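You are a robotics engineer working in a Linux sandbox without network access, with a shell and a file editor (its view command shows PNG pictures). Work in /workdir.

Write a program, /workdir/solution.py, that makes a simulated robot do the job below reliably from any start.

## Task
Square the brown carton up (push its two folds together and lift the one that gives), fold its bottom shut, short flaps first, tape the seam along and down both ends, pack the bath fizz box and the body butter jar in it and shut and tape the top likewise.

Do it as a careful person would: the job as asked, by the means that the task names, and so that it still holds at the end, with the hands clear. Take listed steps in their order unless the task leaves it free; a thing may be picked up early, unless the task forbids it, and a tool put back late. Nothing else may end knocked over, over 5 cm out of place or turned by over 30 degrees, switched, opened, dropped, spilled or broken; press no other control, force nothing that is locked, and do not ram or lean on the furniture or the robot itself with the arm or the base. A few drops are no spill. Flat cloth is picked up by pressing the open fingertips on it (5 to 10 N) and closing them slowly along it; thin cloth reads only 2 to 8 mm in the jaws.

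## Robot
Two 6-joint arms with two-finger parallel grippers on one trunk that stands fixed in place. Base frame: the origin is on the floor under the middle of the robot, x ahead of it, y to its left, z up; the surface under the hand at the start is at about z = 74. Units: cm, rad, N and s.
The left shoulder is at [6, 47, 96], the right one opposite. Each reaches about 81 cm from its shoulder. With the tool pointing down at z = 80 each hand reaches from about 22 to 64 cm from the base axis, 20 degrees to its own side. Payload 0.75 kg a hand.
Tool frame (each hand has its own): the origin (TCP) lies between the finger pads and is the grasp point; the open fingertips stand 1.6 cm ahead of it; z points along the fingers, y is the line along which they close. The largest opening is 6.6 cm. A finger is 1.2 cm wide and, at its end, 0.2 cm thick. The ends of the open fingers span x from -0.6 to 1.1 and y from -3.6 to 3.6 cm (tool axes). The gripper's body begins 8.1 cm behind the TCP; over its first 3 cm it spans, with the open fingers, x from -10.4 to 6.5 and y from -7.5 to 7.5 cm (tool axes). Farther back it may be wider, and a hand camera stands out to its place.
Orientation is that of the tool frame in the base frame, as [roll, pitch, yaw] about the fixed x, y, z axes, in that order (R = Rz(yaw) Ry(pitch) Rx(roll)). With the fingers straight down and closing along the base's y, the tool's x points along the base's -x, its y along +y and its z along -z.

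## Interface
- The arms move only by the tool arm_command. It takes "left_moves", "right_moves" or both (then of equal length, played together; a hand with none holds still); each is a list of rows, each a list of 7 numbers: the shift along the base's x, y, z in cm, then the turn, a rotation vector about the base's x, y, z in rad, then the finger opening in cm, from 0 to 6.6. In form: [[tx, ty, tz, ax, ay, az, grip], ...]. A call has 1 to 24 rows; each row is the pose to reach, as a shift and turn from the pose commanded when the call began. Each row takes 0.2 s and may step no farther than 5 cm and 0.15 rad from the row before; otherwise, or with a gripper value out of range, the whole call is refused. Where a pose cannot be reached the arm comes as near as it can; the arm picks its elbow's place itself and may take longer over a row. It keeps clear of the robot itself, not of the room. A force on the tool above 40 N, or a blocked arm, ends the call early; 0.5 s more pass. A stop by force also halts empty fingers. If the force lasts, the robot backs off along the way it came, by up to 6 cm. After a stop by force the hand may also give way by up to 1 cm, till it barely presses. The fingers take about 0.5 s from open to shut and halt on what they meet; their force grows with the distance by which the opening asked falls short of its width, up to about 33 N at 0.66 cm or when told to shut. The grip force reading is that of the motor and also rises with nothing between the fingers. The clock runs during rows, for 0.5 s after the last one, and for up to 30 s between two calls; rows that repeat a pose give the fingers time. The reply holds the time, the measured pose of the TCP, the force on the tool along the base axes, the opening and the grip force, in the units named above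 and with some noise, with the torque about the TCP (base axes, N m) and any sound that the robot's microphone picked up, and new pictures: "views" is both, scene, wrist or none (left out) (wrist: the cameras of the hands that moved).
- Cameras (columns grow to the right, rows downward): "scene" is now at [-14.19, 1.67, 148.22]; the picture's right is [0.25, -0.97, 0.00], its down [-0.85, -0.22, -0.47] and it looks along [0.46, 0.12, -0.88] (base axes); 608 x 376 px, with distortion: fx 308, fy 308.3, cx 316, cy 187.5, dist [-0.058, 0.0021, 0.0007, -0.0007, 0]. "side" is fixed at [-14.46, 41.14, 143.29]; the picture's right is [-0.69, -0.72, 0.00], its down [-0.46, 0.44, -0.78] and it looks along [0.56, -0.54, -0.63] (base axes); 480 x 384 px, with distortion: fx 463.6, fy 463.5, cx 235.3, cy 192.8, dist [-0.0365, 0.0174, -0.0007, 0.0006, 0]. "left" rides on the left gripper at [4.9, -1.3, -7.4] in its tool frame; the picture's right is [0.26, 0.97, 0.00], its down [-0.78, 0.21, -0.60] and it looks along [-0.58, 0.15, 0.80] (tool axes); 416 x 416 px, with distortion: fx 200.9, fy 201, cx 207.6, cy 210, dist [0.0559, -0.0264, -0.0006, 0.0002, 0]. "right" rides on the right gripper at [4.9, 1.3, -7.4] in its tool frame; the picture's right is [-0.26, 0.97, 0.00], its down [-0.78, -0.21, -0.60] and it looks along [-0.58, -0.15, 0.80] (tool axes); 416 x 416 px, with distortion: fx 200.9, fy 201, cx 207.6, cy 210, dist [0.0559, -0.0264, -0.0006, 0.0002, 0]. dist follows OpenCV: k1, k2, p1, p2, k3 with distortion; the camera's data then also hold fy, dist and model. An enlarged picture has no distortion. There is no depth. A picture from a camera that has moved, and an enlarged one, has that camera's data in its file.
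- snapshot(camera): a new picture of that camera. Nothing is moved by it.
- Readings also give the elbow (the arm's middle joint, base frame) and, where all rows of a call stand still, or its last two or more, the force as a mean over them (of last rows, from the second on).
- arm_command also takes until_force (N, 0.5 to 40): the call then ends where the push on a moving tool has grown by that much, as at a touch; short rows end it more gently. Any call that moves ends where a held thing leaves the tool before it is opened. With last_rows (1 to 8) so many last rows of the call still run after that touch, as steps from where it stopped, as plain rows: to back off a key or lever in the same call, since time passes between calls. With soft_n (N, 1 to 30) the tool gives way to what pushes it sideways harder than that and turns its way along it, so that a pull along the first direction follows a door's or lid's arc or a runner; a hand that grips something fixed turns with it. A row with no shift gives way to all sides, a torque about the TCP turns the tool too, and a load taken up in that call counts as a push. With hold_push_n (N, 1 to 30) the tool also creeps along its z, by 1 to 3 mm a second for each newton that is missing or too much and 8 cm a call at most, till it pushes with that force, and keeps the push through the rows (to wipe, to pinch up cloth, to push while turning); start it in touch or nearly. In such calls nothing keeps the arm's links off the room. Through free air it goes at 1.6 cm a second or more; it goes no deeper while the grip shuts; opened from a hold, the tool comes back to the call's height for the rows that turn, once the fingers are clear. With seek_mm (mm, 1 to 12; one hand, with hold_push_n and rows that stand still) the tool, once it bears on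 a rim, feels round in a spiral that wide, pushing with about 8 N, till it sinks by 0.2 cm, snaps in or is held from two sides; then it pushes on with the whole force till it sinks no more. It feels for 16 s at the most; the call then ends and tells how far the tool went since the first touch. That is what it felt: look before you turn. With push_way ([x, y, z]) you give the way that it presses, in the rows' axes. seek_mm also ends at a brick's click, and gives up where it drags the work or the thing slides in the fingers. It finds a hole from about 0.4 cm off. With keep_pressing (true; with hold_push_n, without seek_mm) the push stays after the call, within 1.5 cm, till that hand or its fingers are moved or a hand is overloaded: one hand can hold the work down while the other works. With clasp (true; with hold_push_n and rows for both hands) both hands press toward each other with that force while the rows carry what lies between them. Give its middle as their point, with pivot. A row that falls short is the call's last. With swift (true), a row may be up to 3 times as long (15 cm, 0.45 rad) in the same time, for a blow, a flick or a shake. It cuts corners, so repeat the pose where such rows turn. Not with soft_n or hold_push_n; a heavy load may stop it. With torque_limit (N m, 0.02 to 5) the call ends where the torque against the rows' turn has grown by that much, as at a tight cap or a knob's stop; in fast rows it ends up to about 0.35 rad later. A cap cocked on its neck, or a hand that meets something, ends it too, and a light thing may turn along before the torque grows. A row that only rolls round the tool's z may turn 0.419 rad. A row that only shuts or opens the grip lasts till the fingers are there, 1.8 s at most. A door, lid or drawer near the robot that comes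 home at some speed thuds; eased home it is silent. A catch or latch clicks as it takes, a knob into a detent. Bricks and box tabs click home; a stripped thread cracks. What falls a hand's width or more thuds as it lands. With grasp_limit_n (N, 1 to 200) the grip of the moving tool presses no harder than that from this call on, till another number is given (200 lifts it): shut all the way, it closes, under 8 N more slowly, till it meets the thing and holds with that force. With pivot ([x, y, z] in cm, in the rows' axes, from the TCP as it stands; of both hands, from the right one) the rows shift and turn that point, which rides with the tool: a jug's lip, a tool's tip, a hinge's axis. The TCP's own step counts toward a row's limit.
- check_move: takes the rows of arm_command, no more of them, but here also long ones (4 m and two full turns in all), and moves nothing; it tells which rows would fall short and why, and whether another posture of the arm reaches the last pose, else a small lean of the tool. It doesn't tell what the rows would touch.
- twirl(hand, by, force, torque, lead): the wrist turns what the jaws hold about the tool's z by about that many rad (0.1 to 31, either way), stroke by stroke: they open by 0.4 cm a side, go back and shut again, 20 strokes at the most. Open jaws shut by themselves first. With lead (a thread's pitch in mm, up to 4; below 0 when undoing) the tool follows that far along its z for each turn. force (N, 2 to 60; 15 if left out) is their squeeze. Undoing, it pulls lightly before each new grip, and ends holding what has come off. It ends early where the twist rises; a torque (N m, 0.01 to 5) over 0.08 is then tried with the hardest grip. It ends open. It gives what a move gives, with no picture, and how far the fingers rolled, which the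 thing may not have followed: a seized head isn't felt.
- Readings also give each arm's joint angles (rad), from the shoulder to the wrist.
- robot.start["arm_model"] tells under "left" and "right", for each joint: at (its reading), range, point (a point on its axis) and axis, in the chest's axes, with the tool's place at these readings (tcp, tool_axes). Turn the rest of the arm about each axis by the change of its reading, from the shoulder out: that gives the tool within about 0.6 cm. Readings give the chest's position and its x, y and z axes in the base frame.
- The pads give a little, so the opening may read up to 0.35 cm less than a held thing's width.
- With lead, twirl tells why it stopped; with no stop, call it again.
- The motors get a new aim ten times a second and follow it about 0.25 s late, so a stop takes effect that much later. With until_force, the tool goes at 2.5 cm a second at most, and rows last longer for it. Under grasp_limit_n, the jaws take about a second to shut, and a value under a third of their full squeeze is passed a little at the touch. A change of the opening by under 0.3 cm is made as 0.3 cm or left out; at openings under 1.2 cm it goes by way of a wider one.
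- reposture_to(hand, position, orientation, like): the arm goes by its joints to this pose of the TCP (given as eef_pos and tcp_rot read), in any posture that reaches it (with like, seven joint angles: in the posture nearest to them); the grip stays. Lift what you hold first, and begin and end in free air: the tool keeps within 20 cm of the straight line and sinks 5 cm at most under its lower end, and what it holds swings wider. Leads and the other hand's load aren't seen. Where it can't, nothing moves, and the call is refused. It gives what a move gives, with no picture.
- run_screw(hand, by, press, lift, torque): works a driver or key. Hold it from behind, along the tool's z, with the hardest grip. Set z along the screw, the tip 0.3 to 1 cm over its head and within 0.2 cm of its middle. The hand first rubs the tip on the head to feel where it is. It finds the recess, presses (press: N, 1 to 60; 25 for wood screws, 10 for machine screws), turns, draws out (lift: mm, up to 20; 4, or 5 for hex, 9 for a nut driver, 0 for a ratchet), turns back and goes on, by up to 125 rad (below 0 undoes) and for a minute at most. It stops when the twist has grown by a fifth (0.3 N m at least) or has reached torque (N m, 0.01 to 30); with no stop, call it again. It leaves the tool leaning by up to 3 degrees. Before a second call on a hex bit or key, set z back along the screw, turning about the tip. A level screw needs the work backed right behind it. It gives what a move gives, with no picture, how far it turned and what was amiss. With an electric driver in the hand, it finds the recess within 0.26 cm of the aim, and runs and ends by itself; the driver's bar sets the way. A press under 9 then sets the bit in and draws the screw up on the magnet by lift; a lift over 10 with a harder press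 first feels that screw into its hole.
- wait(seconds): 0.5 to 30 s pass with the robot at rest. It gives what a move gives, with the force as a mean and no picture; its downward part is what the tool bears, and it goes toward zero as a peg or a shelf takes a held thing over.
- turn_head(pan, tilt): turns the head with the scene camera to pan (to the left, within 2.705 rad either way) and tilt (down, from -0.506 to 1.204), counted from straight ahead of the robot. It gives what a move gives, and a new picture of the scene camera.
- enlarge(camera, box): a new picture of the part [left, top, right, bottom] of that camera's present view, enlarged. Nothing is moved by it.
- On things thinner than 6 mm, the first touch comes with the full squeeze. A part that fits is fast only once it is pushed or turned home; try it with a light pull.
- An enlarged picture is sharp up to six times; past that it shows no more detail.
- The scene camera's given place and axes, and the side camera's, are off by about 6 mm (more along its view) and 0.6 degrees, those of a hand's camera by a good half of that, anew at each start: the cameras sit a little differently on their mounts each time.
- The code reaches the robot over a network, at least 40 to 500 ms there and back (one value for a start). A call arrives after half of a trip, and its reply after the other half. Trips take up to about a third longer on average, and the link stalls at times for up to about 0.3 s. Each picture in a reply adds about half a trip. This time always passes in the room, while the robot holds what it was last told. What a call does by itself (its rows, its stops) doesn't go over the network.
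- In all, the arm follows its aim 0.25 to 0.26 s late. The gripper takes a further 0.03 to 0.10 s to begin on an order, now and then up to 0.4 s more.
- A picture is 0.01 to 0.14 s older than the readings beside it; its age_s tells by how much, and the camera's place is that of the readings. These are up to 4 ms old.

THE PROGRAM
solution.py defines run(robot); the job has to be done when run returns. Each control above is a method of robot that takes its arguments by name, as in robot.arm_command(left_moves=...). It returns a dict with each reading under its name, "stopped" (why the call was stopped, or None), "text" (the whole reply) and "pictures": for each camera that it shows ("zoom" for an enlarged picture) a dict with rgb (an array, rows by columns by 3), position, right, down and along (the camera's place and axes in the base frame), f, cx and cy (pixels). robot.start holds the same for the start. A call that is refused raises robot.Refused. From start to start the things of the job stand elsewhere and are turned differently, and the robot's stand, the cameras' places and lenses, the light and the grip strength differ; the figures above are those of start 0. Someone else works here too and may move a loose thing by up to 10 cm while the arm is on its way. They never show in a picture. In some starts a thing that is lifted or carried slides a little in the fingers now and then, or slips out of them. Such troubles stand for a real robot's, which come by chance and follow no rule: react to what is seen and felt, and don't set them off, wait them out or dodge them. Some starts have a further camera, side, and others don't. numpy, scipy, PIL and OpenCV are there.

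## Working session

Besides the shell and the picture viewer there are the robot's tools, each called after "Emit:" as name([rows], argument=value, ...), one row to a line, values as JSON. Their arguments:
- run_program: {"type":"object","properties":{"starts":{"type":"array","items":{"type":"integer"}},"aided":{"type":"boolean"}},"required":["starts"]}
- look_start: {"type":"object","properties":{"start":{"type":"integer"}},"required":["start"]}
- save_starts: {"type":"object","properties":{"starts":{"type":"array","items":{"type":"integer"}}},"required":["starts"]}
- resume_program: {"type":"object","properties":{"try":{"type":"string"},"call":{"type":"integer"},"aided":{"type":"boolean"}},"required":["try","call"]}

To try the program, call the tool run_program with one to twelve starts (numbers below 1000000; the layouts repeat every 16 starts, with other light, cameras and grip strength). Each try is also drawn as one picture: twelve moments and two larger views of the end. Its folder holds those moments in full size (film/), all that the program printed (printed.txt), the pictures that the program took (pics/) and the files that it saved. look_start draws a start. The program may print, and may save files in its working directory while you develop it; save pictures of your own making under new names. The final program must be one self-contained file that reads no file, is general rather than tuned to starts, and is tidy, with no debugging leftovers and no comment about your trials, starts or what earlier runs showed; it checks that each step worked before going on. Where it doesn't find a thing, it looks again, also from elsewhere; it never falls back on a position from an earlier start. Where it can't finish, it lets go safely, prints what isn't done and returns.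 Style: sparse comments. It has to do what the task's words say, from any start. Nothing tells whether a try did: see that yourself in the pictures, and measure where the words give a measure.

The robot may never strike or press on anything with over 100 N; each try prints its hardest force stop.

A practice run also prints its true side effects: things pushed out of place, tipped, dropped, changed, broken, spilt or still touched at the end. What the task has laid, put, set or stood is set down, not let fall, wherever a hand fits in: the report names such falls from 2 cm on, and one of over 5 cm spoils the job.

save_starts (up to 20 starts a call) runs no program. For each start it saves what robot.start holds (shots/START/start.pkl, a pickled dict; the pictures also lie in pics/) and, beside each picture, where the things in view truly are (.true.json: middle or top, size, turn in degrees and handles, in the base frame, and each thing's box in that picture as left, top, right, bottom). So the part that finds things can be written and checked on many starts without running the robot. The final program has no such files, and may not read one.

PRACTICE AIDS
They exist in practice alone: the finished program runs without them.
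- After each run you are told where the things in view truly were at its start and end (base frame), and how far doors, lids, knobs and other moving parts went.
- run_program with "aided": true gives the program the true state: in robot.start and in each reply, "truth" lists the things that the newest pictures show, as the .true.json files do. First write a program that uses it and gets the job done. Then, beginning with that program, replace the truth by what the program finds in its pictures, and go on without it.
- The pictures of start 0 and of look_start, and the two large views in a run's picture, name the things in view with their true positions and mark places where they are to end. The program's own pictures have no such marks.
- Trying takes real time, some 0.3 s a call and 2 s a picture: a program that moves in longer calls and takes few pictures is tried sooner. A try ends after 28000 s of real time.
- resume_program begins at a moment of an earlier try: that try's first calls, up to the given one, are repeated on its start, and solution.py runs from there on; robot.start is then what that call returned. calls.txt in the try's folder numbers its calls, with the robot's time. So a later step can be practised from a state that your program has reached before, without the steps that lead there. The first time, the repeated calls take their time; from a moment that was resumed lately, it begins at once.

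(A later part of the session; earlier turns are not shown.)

```bash
cd /workdir && ls runs && cat dev/lay.py dev/qmap.py last.sh mont.py && tail -n 75 runs/045*/log.txt | cut -c1-220
```

```text
002_start0
003_start0
004_start3
005_start3
006_start3
007_start12
007_start3
008_start12
009_start12
010_start12
010_start28
011_start12
012_start12
013_start12
014_start12
015_start12
015_start28
015_start44
016_start12
016_start28
017_start28
018_start28
019_start12
019_start44
019_start60
020_start44
021_start44
022_start44
023_start44
024_start44
025_start44
026_start44
027_start44
028_start44
029_start44
030_start44
031_start44
032_start44
033_start44
034_start44
035_start44
036_start44
037_start44
038_start44
039_start44
040_start44
041_start44
042_start44
043_start44
044_start44
045_start44
import json,glob,numpy as np,cv2
L={}
for s in range(16):
    T={}
    for f in sorted(glob.glob(f'shots/{s}/pics/*.true.json')):
        d=json.load(open(f))
        for t in (d if isinstance(d,list) else d['things']): T[t['name']]=t
    L[s]=T
if __name__=='__main__':
    im=np.full((4*330,4*480,3),255,np.uint8)
    for s,T in L.items():
        o=np.array([s%4*480+240,s//4*330+345]); P=lambda p:(o+np.array([-p[1],-p[0]])*3.6).astype(int)
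        line=f'{s:2d} '
        for n,col in (('brown carton',(50,120,200)),('order board',(0,80,120)),('bath fizz box',(200,0,200)),('body butter jar',(0,180,220)),('red tape gun',(0,0,255)),('carton leaflet',(80,80,80))):
            t=T.get(n)
            if not t: line+=f'{n[-6:]} none | '; continue
            c=np.array(t['centre'][:2]); a=np.radians(t['yaw']); u=np.array([np.cos(a),np.sin(a)]); v=np.array([-u[1],u[0]]); sz=np.array(t['size'][:2])
            line+=f"{n[-6:]} {c[0]:.0f},{c[1]:.0f} {t['yaw']:.0f} | "
            if n=='brown carton': c=c+7.5*u; sz=np.array([36,23.8])
            cv2.polylines(im,[np.array([P(c+i*u*sz[0]/2+j*v*sz[1]/2) for i,j in((1,1),(1,-1),(-1,-1),(-1,1))])],True,col,1)
        cv2.line(im,P((17,60)),P((17,-60)),(0,0,0)); cv2.putText(im,str(s),P((80,60)),0,0.7,(0,0,0),1)
        for y in(47,-47): cv2.circle(im,P((6,y)),4,(0,0,0),-1)
        cv2.drawMarker(im,P((38,-15)),(0,150,0))
        print(line)
    print(L[0]['red tape gun'],L[0]['carton leaflet'])
    cv2.imwrite('pics/lay.png',im)
import runpy,pickle,sys,os,numpy as np
os.chdir('/tmp')
S=runpy.run_path('/workdir/solution.py'); globals().update(S)
class R0: start={}
g,_=load_ck(R0,'/workdir/runs/035_start44/ck_gun.pkl')
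cx,cy,az=map(float,sys.argv[1:4])
m=Rim.__new__(Rim); m.U=heading(az); m.V=np.cross(Z,m.U); m.o=vec(cx,cy,89.8)
for phi in map(float,sys.argv[4:]):
 H=Held(g,phi); H.R=FLIP@H.R; H.p=FLIP@H.p; print('phi',phi)
 for dz in (-7.4,):
  for u,h in ((13,-5.5),(10,1.3),(0,1.3),(-10.5,1.3),(-11.5,-5.5)):
    o=f'{u:5} {h:4} '
    for lean in (-10,0,20,40,53):
        p,R,_=H.pose(m.at(u,0,h+dz),lean,az); a=g.arm['right']; q=a.ik(p,R,-1)
        o+=('      --         |' if q is None else f"{q[3]:4.1f} {q[4]:4.1f} {q[5]:4.1f} {np.linalg.norm(p-20*R[:,2]-a.shoulder):2.0f}|")
    print(o)
  print()
#!/bin/bash
# usage: last.sh cols scale [glob]
R=$(ls -d /workdir/runs/* | tail -1); echo $R; cat $R/log.txt 2>/dev/null | tail -${N:-60}
python3 /workdir/mont.py /workdir/pics/m.png ${1:-3} ${2:-1} $(ls $R/pics/*${3:-zoom}.png | tail -${M:-12})
import sys
from PIL import Image, ImageDraw
def mont(files, out, cols=2, scale=1.0):
    ims=[Image.open(f).convert('RGB') for f in files]
    ims=[i.resize((int(i.width*scale),int(i.height*scale)),Image.LANCZOS) for i in ims]
    w=max(i.width for i in ims); h=max(i.height for i in ims)
    W=Image.new('RGB',(w*cols,h*((len(ims)+cols-1)//cols)))
    for j,im in enumerate(ims):
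        ImageDraw.Draw(im).text((3,3),files[j].split('/')[-1][:-4],fill=(255,255,0))
        W.paste(im,((j%cols)*w,(j//cols)*h))
    W.save(out)
if __name__=='__main__':
    mont(sys.argv[4:], sys.argv[1], int(sys.argv[2]), float(sys.argv[3]))
120 t=400 c=37.3,-4.9,89.2 e1=0.48,-0.13,0.87 top=-0.83,0.26,0.50 th=88 B[90 90 90 90] T[1 -1 0 0] | l 37.1,3.2,89.2 e=0.8,0.7,-0.2 F=-9,12,3 | r 33.1,-11.5,89.0 e=-0.0,-0.3,-0.4 F=-4,-11,-10 
      ['-1.2,2.3,-7.7', '-1.3,1.7,7.5'] lag=-1.19
150 t=402 c=38.4,-4.7,86.4 e1=0.84,-0.21,0.50 top=-0.46,0.24,0.86 th=88 B[90 90 90 90] T[1 -1 0 0] | l 38.6,3.5,87.3 e=0.6,0.8,-0.4 F=-10,12,2 | r 34.5,-11.3,87.6 e=-0.1,-0.3,-0.1 F=-10,-10,4 
      ['-1.1,2.7,-7.8', '-1.3,1.2,7.5'] lag=-1.27
180 t=404 c=38.6,-3.7,78.5 e1=0.96,-0.28,0.00 top=-0.00,-0.00,1.00 th=88 B[90 90 90 90] T[1 1 0 0] | l 40.5,3.8,82.7 e=0.6,0.8,-0.4 F=-10,14,2 | r 36.1,-11.0,83.2 e=-0.1,-0.2,0.1 F=-10,-7,7 
      ['-0.3,4.2,-7.8', '-0.3,4.7,7.7'] lag=-1.09
down t=406 c=38.6,-3.9,78.5 e1=0.96,-0.30,0.00 top=-0.00,0.00,1.00 th=88 B[90 90 90 90] T[1 2 0 0] | l 41.1,3.5,82.6 e=1.1,0.4,2.3 F=-4,16,25 | r 36.2,-11.2,80.2 e=0.1,-0.4,-0.1 F=-10,-13,8 
      ['0.1,4.1,-7.7', '-0.1,1.7,7.7'] lag=-1.11
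free t=408 c=38.6,-3.9,78.5 e1=0.96,-0.29,0.00 top=-0.00,0.00,1.00 th=88 B[90 90 90 90] T[1 2 0 0] | l 41.1,7.1,80.7 e=0.2,0.2,0.6 F=9,-6,-4 | r 34.9,-14.7,80.1 e=-0.2,0.0,0.0 F=8,5,-12 
flip t=419 c=38.6,-3.9,78.5 e1=0.96,-0.29,0.00 top=-0.00,0.00,1.00 th=88 B[90 90 - 90] T[1 2 0 0] | l 28.0,20.1,105.7 e=-0.1,0.1,0.3 F=8,-9,3 | r 27.8,-28.9,105.8 e=-0.2,0.0,0.4 F=1,-0,-7 
CK flip 420.2
rim t=420 c=38.6,-3.9,78.5 e1=0.96,-0.29,0.00 top=-0.00,0.00,1.00 th=88 B[90 90 - 90] T[1 2 0 0] | l 27.7,20.0,105.7 e=-0.3,0.0,0.3 F=10,-10,4 | r 27.7,-28.9,105.9 e=-0.3,0.1,0.5 F=-0,-1,-7 
ready t=429 c=38.7,-3.9,78.5 e1=0.96,-0.29,-0.00 top=0.00,0.00,1.00 th=88 B[90 90 90 90] T[-5 -2 0 0] | l 40.2,1.2,87.8 e=0.0,0.1,-0.1 F=-13,12,0 | r 37.3,-9.0,87.8 e=0.2,-0.1,-0.0 F=-8,-7,1 
f -60 t=432 c=38.5,-3.7,78.5 e1=0.96,-0.29,0.00 top=-0.00,-0.00,1.00 th=88 B[90 90 90 90] T[-49 -46 0 0] | l 42.1,7.3,86.9 e=-0.1,-0.5,0.8 F=12,-15,3 | r 35.4,-15.2,87.1 e=0.3,0.4,0.9 F=10,12,2 
f -105 t=434 c=38.5,-3.7,78.5 e1=0.96,-0.29,0.00 top=-0.00,-0.00,1.00 th=88 B[90 90 90 90] T[-101 -96 0 0] | l 42.5,8.6,82.0 e=-0.1,-0.2,0.1 F=-5,1,7 | r 35.0,-16.5,82.3 e=0.2,0.1,0.3 F=2,3,10 
back t=436 c=38.5,-3.8,78.5 e1=0.96,-0.30,0.00 top=-0.00,0.00,1.00 th=88 B[90 90 90 90] T[-50 -48 0 0] | l 42.2,7.5,95.8 e=0.2,0.3,-0.1 F=0,-0,-7 | r 35.4,-15.1,96.0 e=0.1,-0.1,0.1 F=0,-1,-7 
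splay2 t=438 c=38.5,-3.8,78.5 e1=0.96,-0.30,0.00 top=-0.00,0.00,1.00 th=88 B[90 90 - 90] T[-50 -48 0 0] | l 28.0,19.8,106.0 e=0.2,0.4,0.5 F=8,-8,4 | r 28.1,-28.6,105.8 e=-0.1,-0.2,0.3 F=8,5,4 
CK splay2 439.2
over t=446 c=38.5,-3.8,78.5 e1=0.96,-0.30,0.00 top=-0.00,0.00,1.00 th=88 B[90 90 90 90] T[-50 -48 0 0] | l 38.2,24.9,83.2 e=0.1,0.1,-0.1 F=9,-10,-5 
5.58 11.7
    {'name': 'body butter jar', 'centre': [37.2, 24.8, 77.6], 'yaw': -89.0, 'tilt': 0, 'foot_top_z': [74.9, 80.3]}
    {'name': 'body butter jar', 'centre': [37.2, 24.7, 92.8], 'yaw': -89.0, 'tilt': 0, 'foot_top_z': [90.0, 95.5]}
rim t=454 c=38.5,-3.8,78.5 e1=0.96,-0.30,0.00 top=-0.00,0.00,1.00 th=88 B[90 - 90 90] T[-50 -48 0 0] | l 38.1,25.0,93.5 e=-0.0,0.1,-0.1 F=0,0,-9 | r 28.1,-28.7,105.8 e=-0.1,-0.2,0.3 F=8,6,4 
in t=460 c=38.5,-3.8,78.5 e1=0.96,-0.30,0.00 top=-0.00,0.00,1.00 th=88 B[90 90 90 90] T[-50 -48 0 0] | l 45.6,-3.8,84.2 e=0.0,0.0,0.0 F=3,-3,4 
    {'name': 'body butter jar', 'centre': [44.8, -3.4, 83.4], 'yaw': -131.0, 'tilt': 1, 'foot_top_z': [80.6, 86.1]}
    {'name': 'body butter jar', 'centre': [44.9, -3.4, 77.7], 'yaw': -131.0, 'tilt': 1, 'foot_top_z': [75.0, 80.5]}
down t=463 c=38.7,-3.6,78.5 e1=0.95,-0.30,-0.00 top=0.00,0.00,1.00 th=88 B[90 90 90 90] T[-50 -48 0 0] | l 47.0,-4.2,78.2 e=0.1,0.1,0.1 F=-13,20,2 
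    {'name': 'body butter jar', 'centre': [46.2, -3.7, 77.5], 'yaw': -131.0, 'tilt': 0, 'foot_top_z': [74.7, 80.2]}
out t=468 c=38.8,-3.1,78.5 e1=0.95,-0.30,0.00 top=-0.00,0.00,1.00 th=88 B[90 90 90 90] T[-50 -48 0 0] | l 45.5,-1.7,95.0 e=0.3,-0.0,0.8 F=-0,0,-7 
    {'name': 'body butter jar', 'centre': [46.3, -3.4, 77.4], 'yaw': -131.0, 'tilt': 0, 'foot_top_z': [74.7, 80.1]}
over t=475 c=38.8,-3.1,78.5 e1=0.95,-0.30,0.00 top=-0.00,0.00,1.00 th=88 B[90 90 90 90] T[-50 -48 0 0] | l 46.5,22.3,82.8 e=-0.1,-0.1,0.0 F=-12,6,-0 
4.79 10.2
    {'name': 'bath fizz box', 'centre': [46.4, 24.6, 77.4], 'yaw': -86.0, 'tilt': 0, 'foot_top_z': [74.9, 79.9]}
    {'name': 'bath fizz box', 'centre': [46.4, 24.6, 93.1], 'yaw': -86.0, 'tilt': 0, 'foot_top_z': [90.6, 95.7]}
rim t=483 c=38.8,-3.1,78.5 e1=0.95,-0.30,0.00 top=-0.00,0.00,1.00 th=88 B[90 90 90 90] T[-50 -48 0 0] | l 46.6,22.5,93.4 e=-0.1,0.0,-0.0 F=5,-2,-7 | r 28.1,-28.7,105.8 e=-0.1,-0.2,0.3 F=8,6,4 
in t=490 c=38.8,-3.1,78.5 e1=0.95,-0.30,0.00 top=-0.00,0.00,1.00 th=88 B[90 90 90 90] T[-50 -48 0 0] | l 38.2,-5.3,83.6 e=0.1,-0.0,0.0 F=-10,21,-1 
    {'name': 'bath fizz box', 'centre': [36.1, -4.4, 83.2], 'yaw': -18.0, 'tilt': 1, 'foot_top_z': [80.6, 85.8]}
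    {'name': 'bath fizz box', 'centre': [36.0, -4.3, 77.4], 'yaw': -17.0, 'tilt': 1, 'foot_top_z': [74.8, 80.0]}
down t=493 c=38.8,-3.1,78.5 e1=0.95,-0.30,0.00 top=-0.00,0.00,1.00 th=88 B[90 90 90 90] T[-50 -48 0 0] | l 38.1,-5.2,77.6 e=-0.0,0.0,0.0 F=2,-1,4 
    {'name': 'bath fizz box', 'centre': [36.0, -4.3, 77.3], 'yaw': -17.0, 'tilt': 1, 'foot_top_z': [74.7, 79.8]}
out t=498 c=38.6,-3.2,78.5 e1=0.96,-0.29,-0.00 top=-0.00,-0.00,1.00 th=88 B[90 90 90 90] T[-50 -48 0 0] | l 39.1,1.1,94.2 e=0.1,0.0,0.7 F=10,-17,1 
    {'name': 'bath fizz box', 'centre': [35.9, -4.4, 77.2], 'yaw': -17.0, 'tilt': 0, 'foot_top_z': [74.7, 79.7]}
packed t=500 c=38.6,-3.2,78.5 e1=0.96,-0.29,-0.00 top=0.00,-0.00,1.00 th=88 B[90 90 - 90] T[-50 -48 0 0] | l 28.3,20.1,106.5 e=-0.2,0.3,1.0 F=5,-10,4 | r 28.1,-28.7,105.8 e=-0.1,-0.2,0.3 F=8,6,4 
CK packed 501.8
rim t=502 c=38.6,-3.2,78.5 e1=0.96,-0.29,-0.00 top=-0.00,-0.00,1.00 th=88 B[90 90 90 90] T[-50 -48 0 0] | l 28.3,20.1,106.5 e=-0.2,0.3,1.0 F=6,-10,4 | r 28.1,-28.7,105.8 e=-0.1,-0.2,0.3 F=8,6,3 
ready t=511 c=38.6,-3.2,78.5 e1=0.96,-0.29,-0.00 top=-0.00,-0.00,1.00 th=88 B[90 90 90 90] T[-50 -48 0 0] | l 30.1,2.5,83.9 e=0.3,0.2,-0.1 F=1,0,4 | r 50.4,-9.8,87.7 e=-0.0,0.0,-0.4 F=-5,-2,-6 
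far 45 t=515 c=38.6,-2.9,78.5 e1=0.92,-0.40,-0.00 top=-0.00,-0.00,1.00 th=88 B[90 90 90 90] T[-50 -48 38 0] | l 31.9,1.9,83.6 e=0.1,0.2,-0.2 F=-6,9,1 | r 46.0,-8.2,86.3 e=0.5,-0.2,0.5 F=7,-0,9 
far 100 t=517 c=38.6,-3.0,78.5 e1=0.91,-0.40,0.00 top=-0.00,-0.00,1.00 th=88 B[90 90 90 90] T[-50 -48 85 0] | l 32.0,2.0,83.6 e=0.2,0.2,-0.2 F=-6,10,2 | r 46.3,-7.8,81.6 e=0.1,0.3,0.7 F=-17,-10,6 
near 45 t=520 c=38.8,-3.1,78.5 e1=0.91,-0.40,-0.00 top=0.00,-0.00,1.00 th=88 B[90 90 90 90] T[-50 -48 86 41] | l 35.8,0.3,88.4 e=-0.0,-0.2,0.2 F=-10,13,3 | r 46.5,-7.9,81.5 e=0.3,0.2,0.6 F=-14,-7,6 
near 90 t=522 c=38.8,-3.1,78.5 e1=0.91,-0.40,-0.00 top=-0.00,-0.00,1.00 th=88 B[90 90 90 90] T[-50 -48 86 88] | l 37.8,-0.4,84.4 e=0.1,-0.3,0.4 F=-1,-3,8 | r 46.5,-7.9,81.5 e=0.3,0.2,0.6 F=-14,-10,6 
wedge -3.6 t=524 c=38.8,-3.1,78.5 e1=0.91,-0.40,0.00 top=-0.00,-0.00,1.00 th=88 B[90 90 90 90] T[-50 -48 86 100] | l 39.1,-0.5,83.1 e=0.2,-0.1,0.2 F=-9,12,4 | r 46.5,-7.9,81.4 e=0.3,0.2,0.6 F=-15,-8,7 
wedge -2.4 t=525 c=38.8,-3.1,78.5 e1=0.91,-0.40,0.00 top=-0.00,-0.00,1.00 th=88 B[90 90 90 90] T[-50 -48 86 103] | l 40.3,-0.7,82.0 e=0.3,-0.0,0.2 F=-10,12,5 | r 46.5,-7.9,81.4 e=0.3,0.2,0.6 F=-15,-8,7 
wedge -1.4 t=526 c=38.8,-3.1,78.5 e1=0.91,-0.40,-0.00 top=-0.00,-0.00,1.00 th=88 B[90 90 90 90] T[-50 -48 93 104] | l 41.2,-1.1,81.1 e=0.2,-0.1,0.4 F=-10,11,7 | r 46.5,-8.0,81.0 e=0.4,0.1,0.2 F=-12,-8,2 
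alone t=528 c=38.8,-3.1,78.5 e1=0.91,-0.40,0.00 top=-0.00,-0.00,1.00 th=88 B[90 90 90 90] T[-50 -48 93 104] | l 41.3,-1.2,81.1 e=0.3,-0.1,0.3 F=-9,12,6 | r 48.3,-12.0,91.7 e=0.2,-0.2,0.4 F=-2,0,-7 
right 0 t=536 c=38.8,-3.1,78.5 e1=0.91,-0.40,0.00 top=-0.00,-0.00,1.00 th=88 B[90 90 90 90] T[-50 6 93 103] | l 41.3,-1.2,81.1 e=0.4,-0.1,0.3 F=-9,11,6 | r 39.1,-11.7,88.3 e=-0.1,0.1,-0.1 F=-9,-9,2 
right 90 t=539 c=38.9,-3.0,78.5 e1=0.92,-0.40,0.00 top=-0.00,-0.00,1.00 th=88 B[90 90 90 90] T[-50 84 93 103] | l 41.4,-1.1,81.1 e=0.4,-0.1,0.3 F=-9,11,7 | r 41.4,-6.1,83.5 e=0.5,-0.0,0.3 F=-7,-12,8 
out t=541 c=38.5,-2.6,78.5 e1=0.92,-0.39,-0.00 top=0.00,-0.00,1.00 th=88 B[90 90 90 90] T[-50 84 90 89] | l 40.2,1.0,91.8 e=0.3,0.2,0.0 F=0,-0,-7 | r 41.0,-5.6,83.6 e=0.1,0.5,0.4 F=-8,-7,7 
left 0 t=549 c=38.5,-2.6,78.5 e1=0.92,-0.38,-0.00 top=0.00,0.00,1.00 th=88 B[90 90 90 90] T[-10 84 90 89] | l 35.0,4.9,89.7 e=0.6,0.5,-0.1 F=-10,15,-0 | r 41.0,-5.6,83.6 e=0.1,0.5,0.3 F=-8,-6,6 
left 90 t=552 c=38.5,-2.6,78.5 e1=0.92,-0.38,-0.00 top=0.00,0.00,1.00 th=88 B[90 90 90 90] T[87 84 90 90] | l 32.7,-0.5,84.0 e=0.2,-0.5,0.9 F=-0,-4,13 | r 41.0,-5.6,83.5 e=0.1,0.5,0.2 F=-7,-6,5 
pressed t=554 c=38.5,-2.6,78.5 e1=0.92,-0.39,-0.00 top=-0.00,-0.00,1.00 th=88 B[90 90 90 90] T[90 87 90 90] | l 32.7,-0.6,83.8 e=0.2,-0.5,1.9 F=-4,2,22 | r 40.9,-5.6,83.3 e=0.1,0.4,0.0 F=-6,-6,3 
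alone t=556 c=38.5,-2.6,78.5 e1=0.92,-0.39,-0.00 top=-0.00,-0.00,1.00 th=88 B[90 90 90 90] T[90 87 90 90] | l 32.7,-0.6,83.8 e=0.2,-0.5,1.9 F=-5,2,21 | r 40.1,-6.6,98.0 e=0.0,0.0,0.1 F=-1,0,-8 
folded t=564 c=38.5,-2.6,78.5 e1=0.92,-0.39,-0.00 top=-0.00,-0.00,1.00 th=88 B[90 90 90 90] T[90 87 90 90] | l 32.7,-0.6,83.8 e=0.2,-0.5,1.9 F=-5,2,22 | r 30.2,-29.9,104.6 e=0.2,0.1,0.2 F=2,1,6 
CK folded 564.9
   gun lift 3 roller=56.4,-45.6,77.0 axis=0.14,0.02,0.99 dR=0.2,-8.4,-3.0 droller=0.0,1.0,-3.0
   gun lift 3 roller=56.2,-45.5,78.2 axis=0.23,0.07,0.97 dR=-1.8,-2.4,-2.8 droller=-0.1,0.9,-1.0
   gun lift 4 roller=56.1,-45.2,81.9 axis=0.24,0.02,0.97 dR=1.2,-2.5,-2.7 droller=-0.2,0.9,-0.8
   gun lift 5 roller=56.0,-45.1,86.5 axis=0.26,-0.00,0.97 dR=2.6,-1.9,-2.5 droller=-0.3,0.7,-0.4
   gun lift 9 roller=56.1,-44.6,95.6 axis=0.26,-0.00,0.97 dR=2.5,-1.8,-1.5 droller=-0.2,0.3,-0.5
   gun lifted roller=56.1,-44.6,95.6 axis=0.26,-0.00,0.97 dR=2.5,-1.8,-1.5 droller=-0.1,0.3,-0.4
[-3.87 -0.28 -1.27] [[ 0.97  0.04  0.24]
 [ 0.03 -1.    0.04]
 [ 0.25 -0.04 -0.97]]
gun t=587 c=38.5,-2.6,78.5 e1=0.92,-0.39,-0.00 top=-0.00,-0.00,1.00 th=88 B[90 90 90 90] T[90 87 90 90] | l 32.7,-0.6,83.8 e=0.2,-0.6,1.9 F=-5,4,22 | r 37.0,-45.0,98.8 e=-0.0,0.5,-0.3 F=1,0,-12 
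CK gun 588.9
rim t=589 c=38.5,-2.6,78.5 e1=0.92,-0.39,-0.00 top=-0.00,-0.00,1.00 th=88 B[90 90 90 90] T[90 87 90 90] | l 32.7,-0.6,83.8 e=0.2,-0.6,1.9 F=-5,4,21 | r 37.0,-45.0,98.8 e=-0.0,0.5,-0.3 F=2,0,-12 
```

View /workdir/start0/pics/000_scene.png

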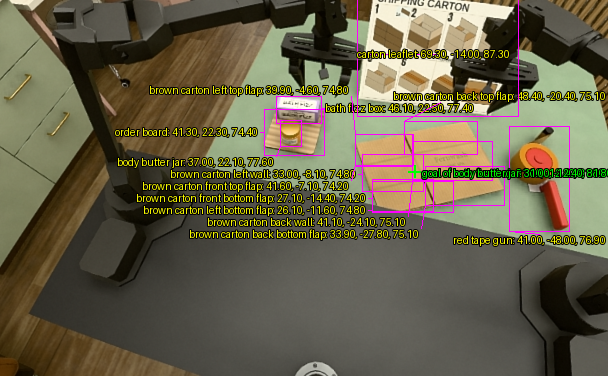

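```bash
cd /workdir && ls runs/045*/ runs/045*/pics | head -80; M=12 N=1 ./last.sh 3 0.8; python3 -c "
from PIL import Image; print(Image.open('pics/m.png').size)"
```

```text
runs/045_start44/:
calls.txt
ck_flip.pkl
ck_folded.pkl
ck_gun.pkl
ck_packed.pkl
ck_splay2.pkl
film
film.png
log.txt
pics
printed.txt
solution.py
truth.jsonl

runs/045_start44/pics:
275_scene.json
275_scene.png
296_zoom.json
296_zoom.png
303_scene.json
303_scene.png
305_scene.json
305_scene.png
315_scene.json
315_scene.png
317_scene.json
317_scene.png
321_left.json
321_left.png
326_scene.json
326_scene.png
327_scene.json
327_scene.png
331_zoom.json
331_zoom.png
334_zoom.json
334_zoom.png
338_scene.json
338_scene.png
342_left.json
342_left.png
347_scene.json
347_scene.png
348_scene.json
348_scene.png
352_zoom.json
352_zoom.png
355_zoom.json
355_zoom.png
360_zoom.json
360_zoom.png
361_scene.json
361_scene.png
363_scene.json
363_scene.png
375_zoom.json
375_zoom.png
380_zoom.json
380_zoom.png
387_scene.json
387_scene.png
393_zoom.json
393_zoom.png
398_scene.json
398_scene.png
400_scene.json
400_scene.png
412_scene.json
412_scene.png
413_zoom.json
413_zoom.png
414_scene.json
414_scene.png
416_scene.json
416_scene.png
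/workdir/runs/045_start44
rim t=589 c=38.5,-2.6,78.5 e1=0.92,-0.39,-0.00 top=-0.00,-0.00,1.00 th=88 B[90 90 90 90] T[90 87 90 90] | l 32.7,-0.6,83.8 e=0.2,-0.6,1.9 F=-5,4,21 | r 37.0,-45.0,98.8 e=-0.0,0.5,-0.3 F=2,0,-12 
(1458, 1208)
```

View /workdir/pics/m.png

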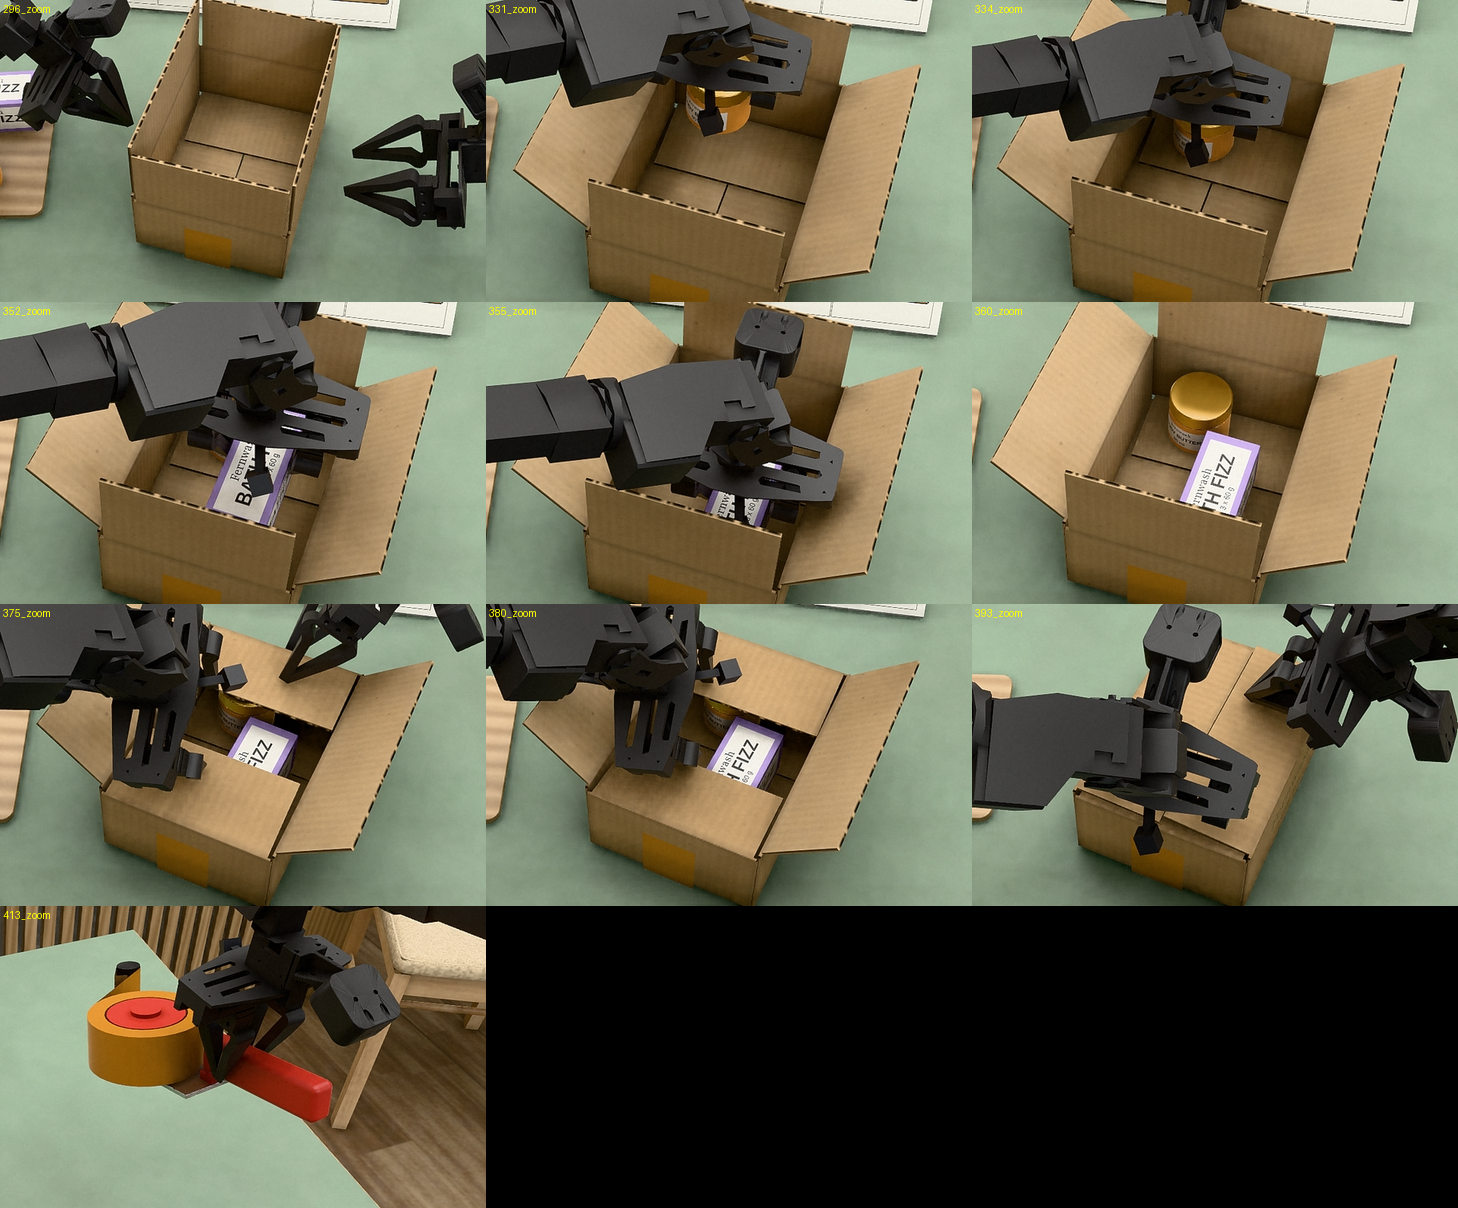

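```bash
cd /workdir && python3 dev/lay.py | cut -c1-400
```

```text
 0 carton 34,-11 -63 |  board 41,22 -88 | zz box 46,22 -85 | er jar 37,22 -88 | pe gun 41,-48 10 | eaflet 69,-14 -85 | 
 1 carton 37,4 2 |  board 42,30 -105 | zz box 47,29 -102 | er jar 38,32 -105 | pe gun none | eaflet none | 
 2 carton 34,-7 -97 |  board 41,19 -87 | zz box 46,19 -84 | er jar 36,19 -87 | pe gun 41,-48 10 | eaflet 72,-5 -105 | 
 3 carton 36,-13 -90 |  board 40,18 -90 | zz box 45,18 -87 | er jar 36,18 -90 | pe gun 41,-48 10 | eaflet none | 
 4 carton 31,-13 -90 |  board 35,18 -90 | zz box 40,18 -87 | er jar 31,18 -90 | pe gun none | eaflet none | 
 5 carton none |  board 40,26 -87 | zz box 45,26 -84 | er jar 36,26 -87 | pe gun none | eaflet 71,-1 -108 | 
 6 carton 36,-13 -96 |  board 35,16 -171 | zz box 36,11 -168 | er jar 34,20 -171 | pe gun none | eaflet 70,-20 -110 | 
 7 carton 36,8 -105 |  board 41,32 -86 | zz box 46,32 -83 | er jar 37,31 -86 | pe gun 41,-38 10 | eaflet 70,1 -85 | 
 8 carton 38,-8 17 |  board 40,21 -95 | zz box 45,21 -92 | er jar 36,22 -95 | pe gun 41,-48 10 | eaflet none | 
 9 carton 40,-10 -92 |  board 42,15 -97 | zz box 47,14 -94 | er jar 38,16 -97 | pe gun none | eaflet 70,-12 -100 | 
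10 carton 40,-1 -105 |  board 48,31 75 | zz box 43,32 78 | er jar 52,30 75 | pe gun none | eaflet none | 
11 carton 41,-9 -82 |  board 40,21 -90 | zz box 44,21 -87 | er jar 35,21 -90 | pe gun none | eaflet none | 
12 carton 35,-2 -87 |  board 42,24 -89 | zz box 46,25 -86 | er jar 37,24 -89 | pe gun none | eaflet none | 
13 carton 33,-10 -60 |  board 42,30 -14 | zz box 43,35 -11 | er jar 41,26 -14 | pe gun 41,-45 10 | eaflet none | 
14 carton 34,-15 -90 |  board 44,14 91 | zz box 39,14 94 | er jar 48,14 91 | pe gun none | eaflet none | 
15 carton 41,-13 -90 |  board 42,27 -122 | zz box 46,25 -119 | er jar 39,29 -122 | pe gun none | eaflet none | 
{'name': 'red tape gun', 'centre': [41.0, -48.0, 76.9], 'size': [30.7, 12.5, 5.8], 'yaw': 10.0, 'tilt': 0, 'foot_top_z': [74.0, 79.8], 'handles': [[32.1, -51.3, 76.9]], 'box': [296, 112, 400, 170]} {'name': 'carton leaflet', 'centre': [69.3, -14.0, 87.3], 'size': [42.0, 19.3, 26.5], 'yaw': -85.0, 'tilt': 0, 'foot_top_z': [74.0, 100.5], 'box': [62, 35, 249, 220]}
```

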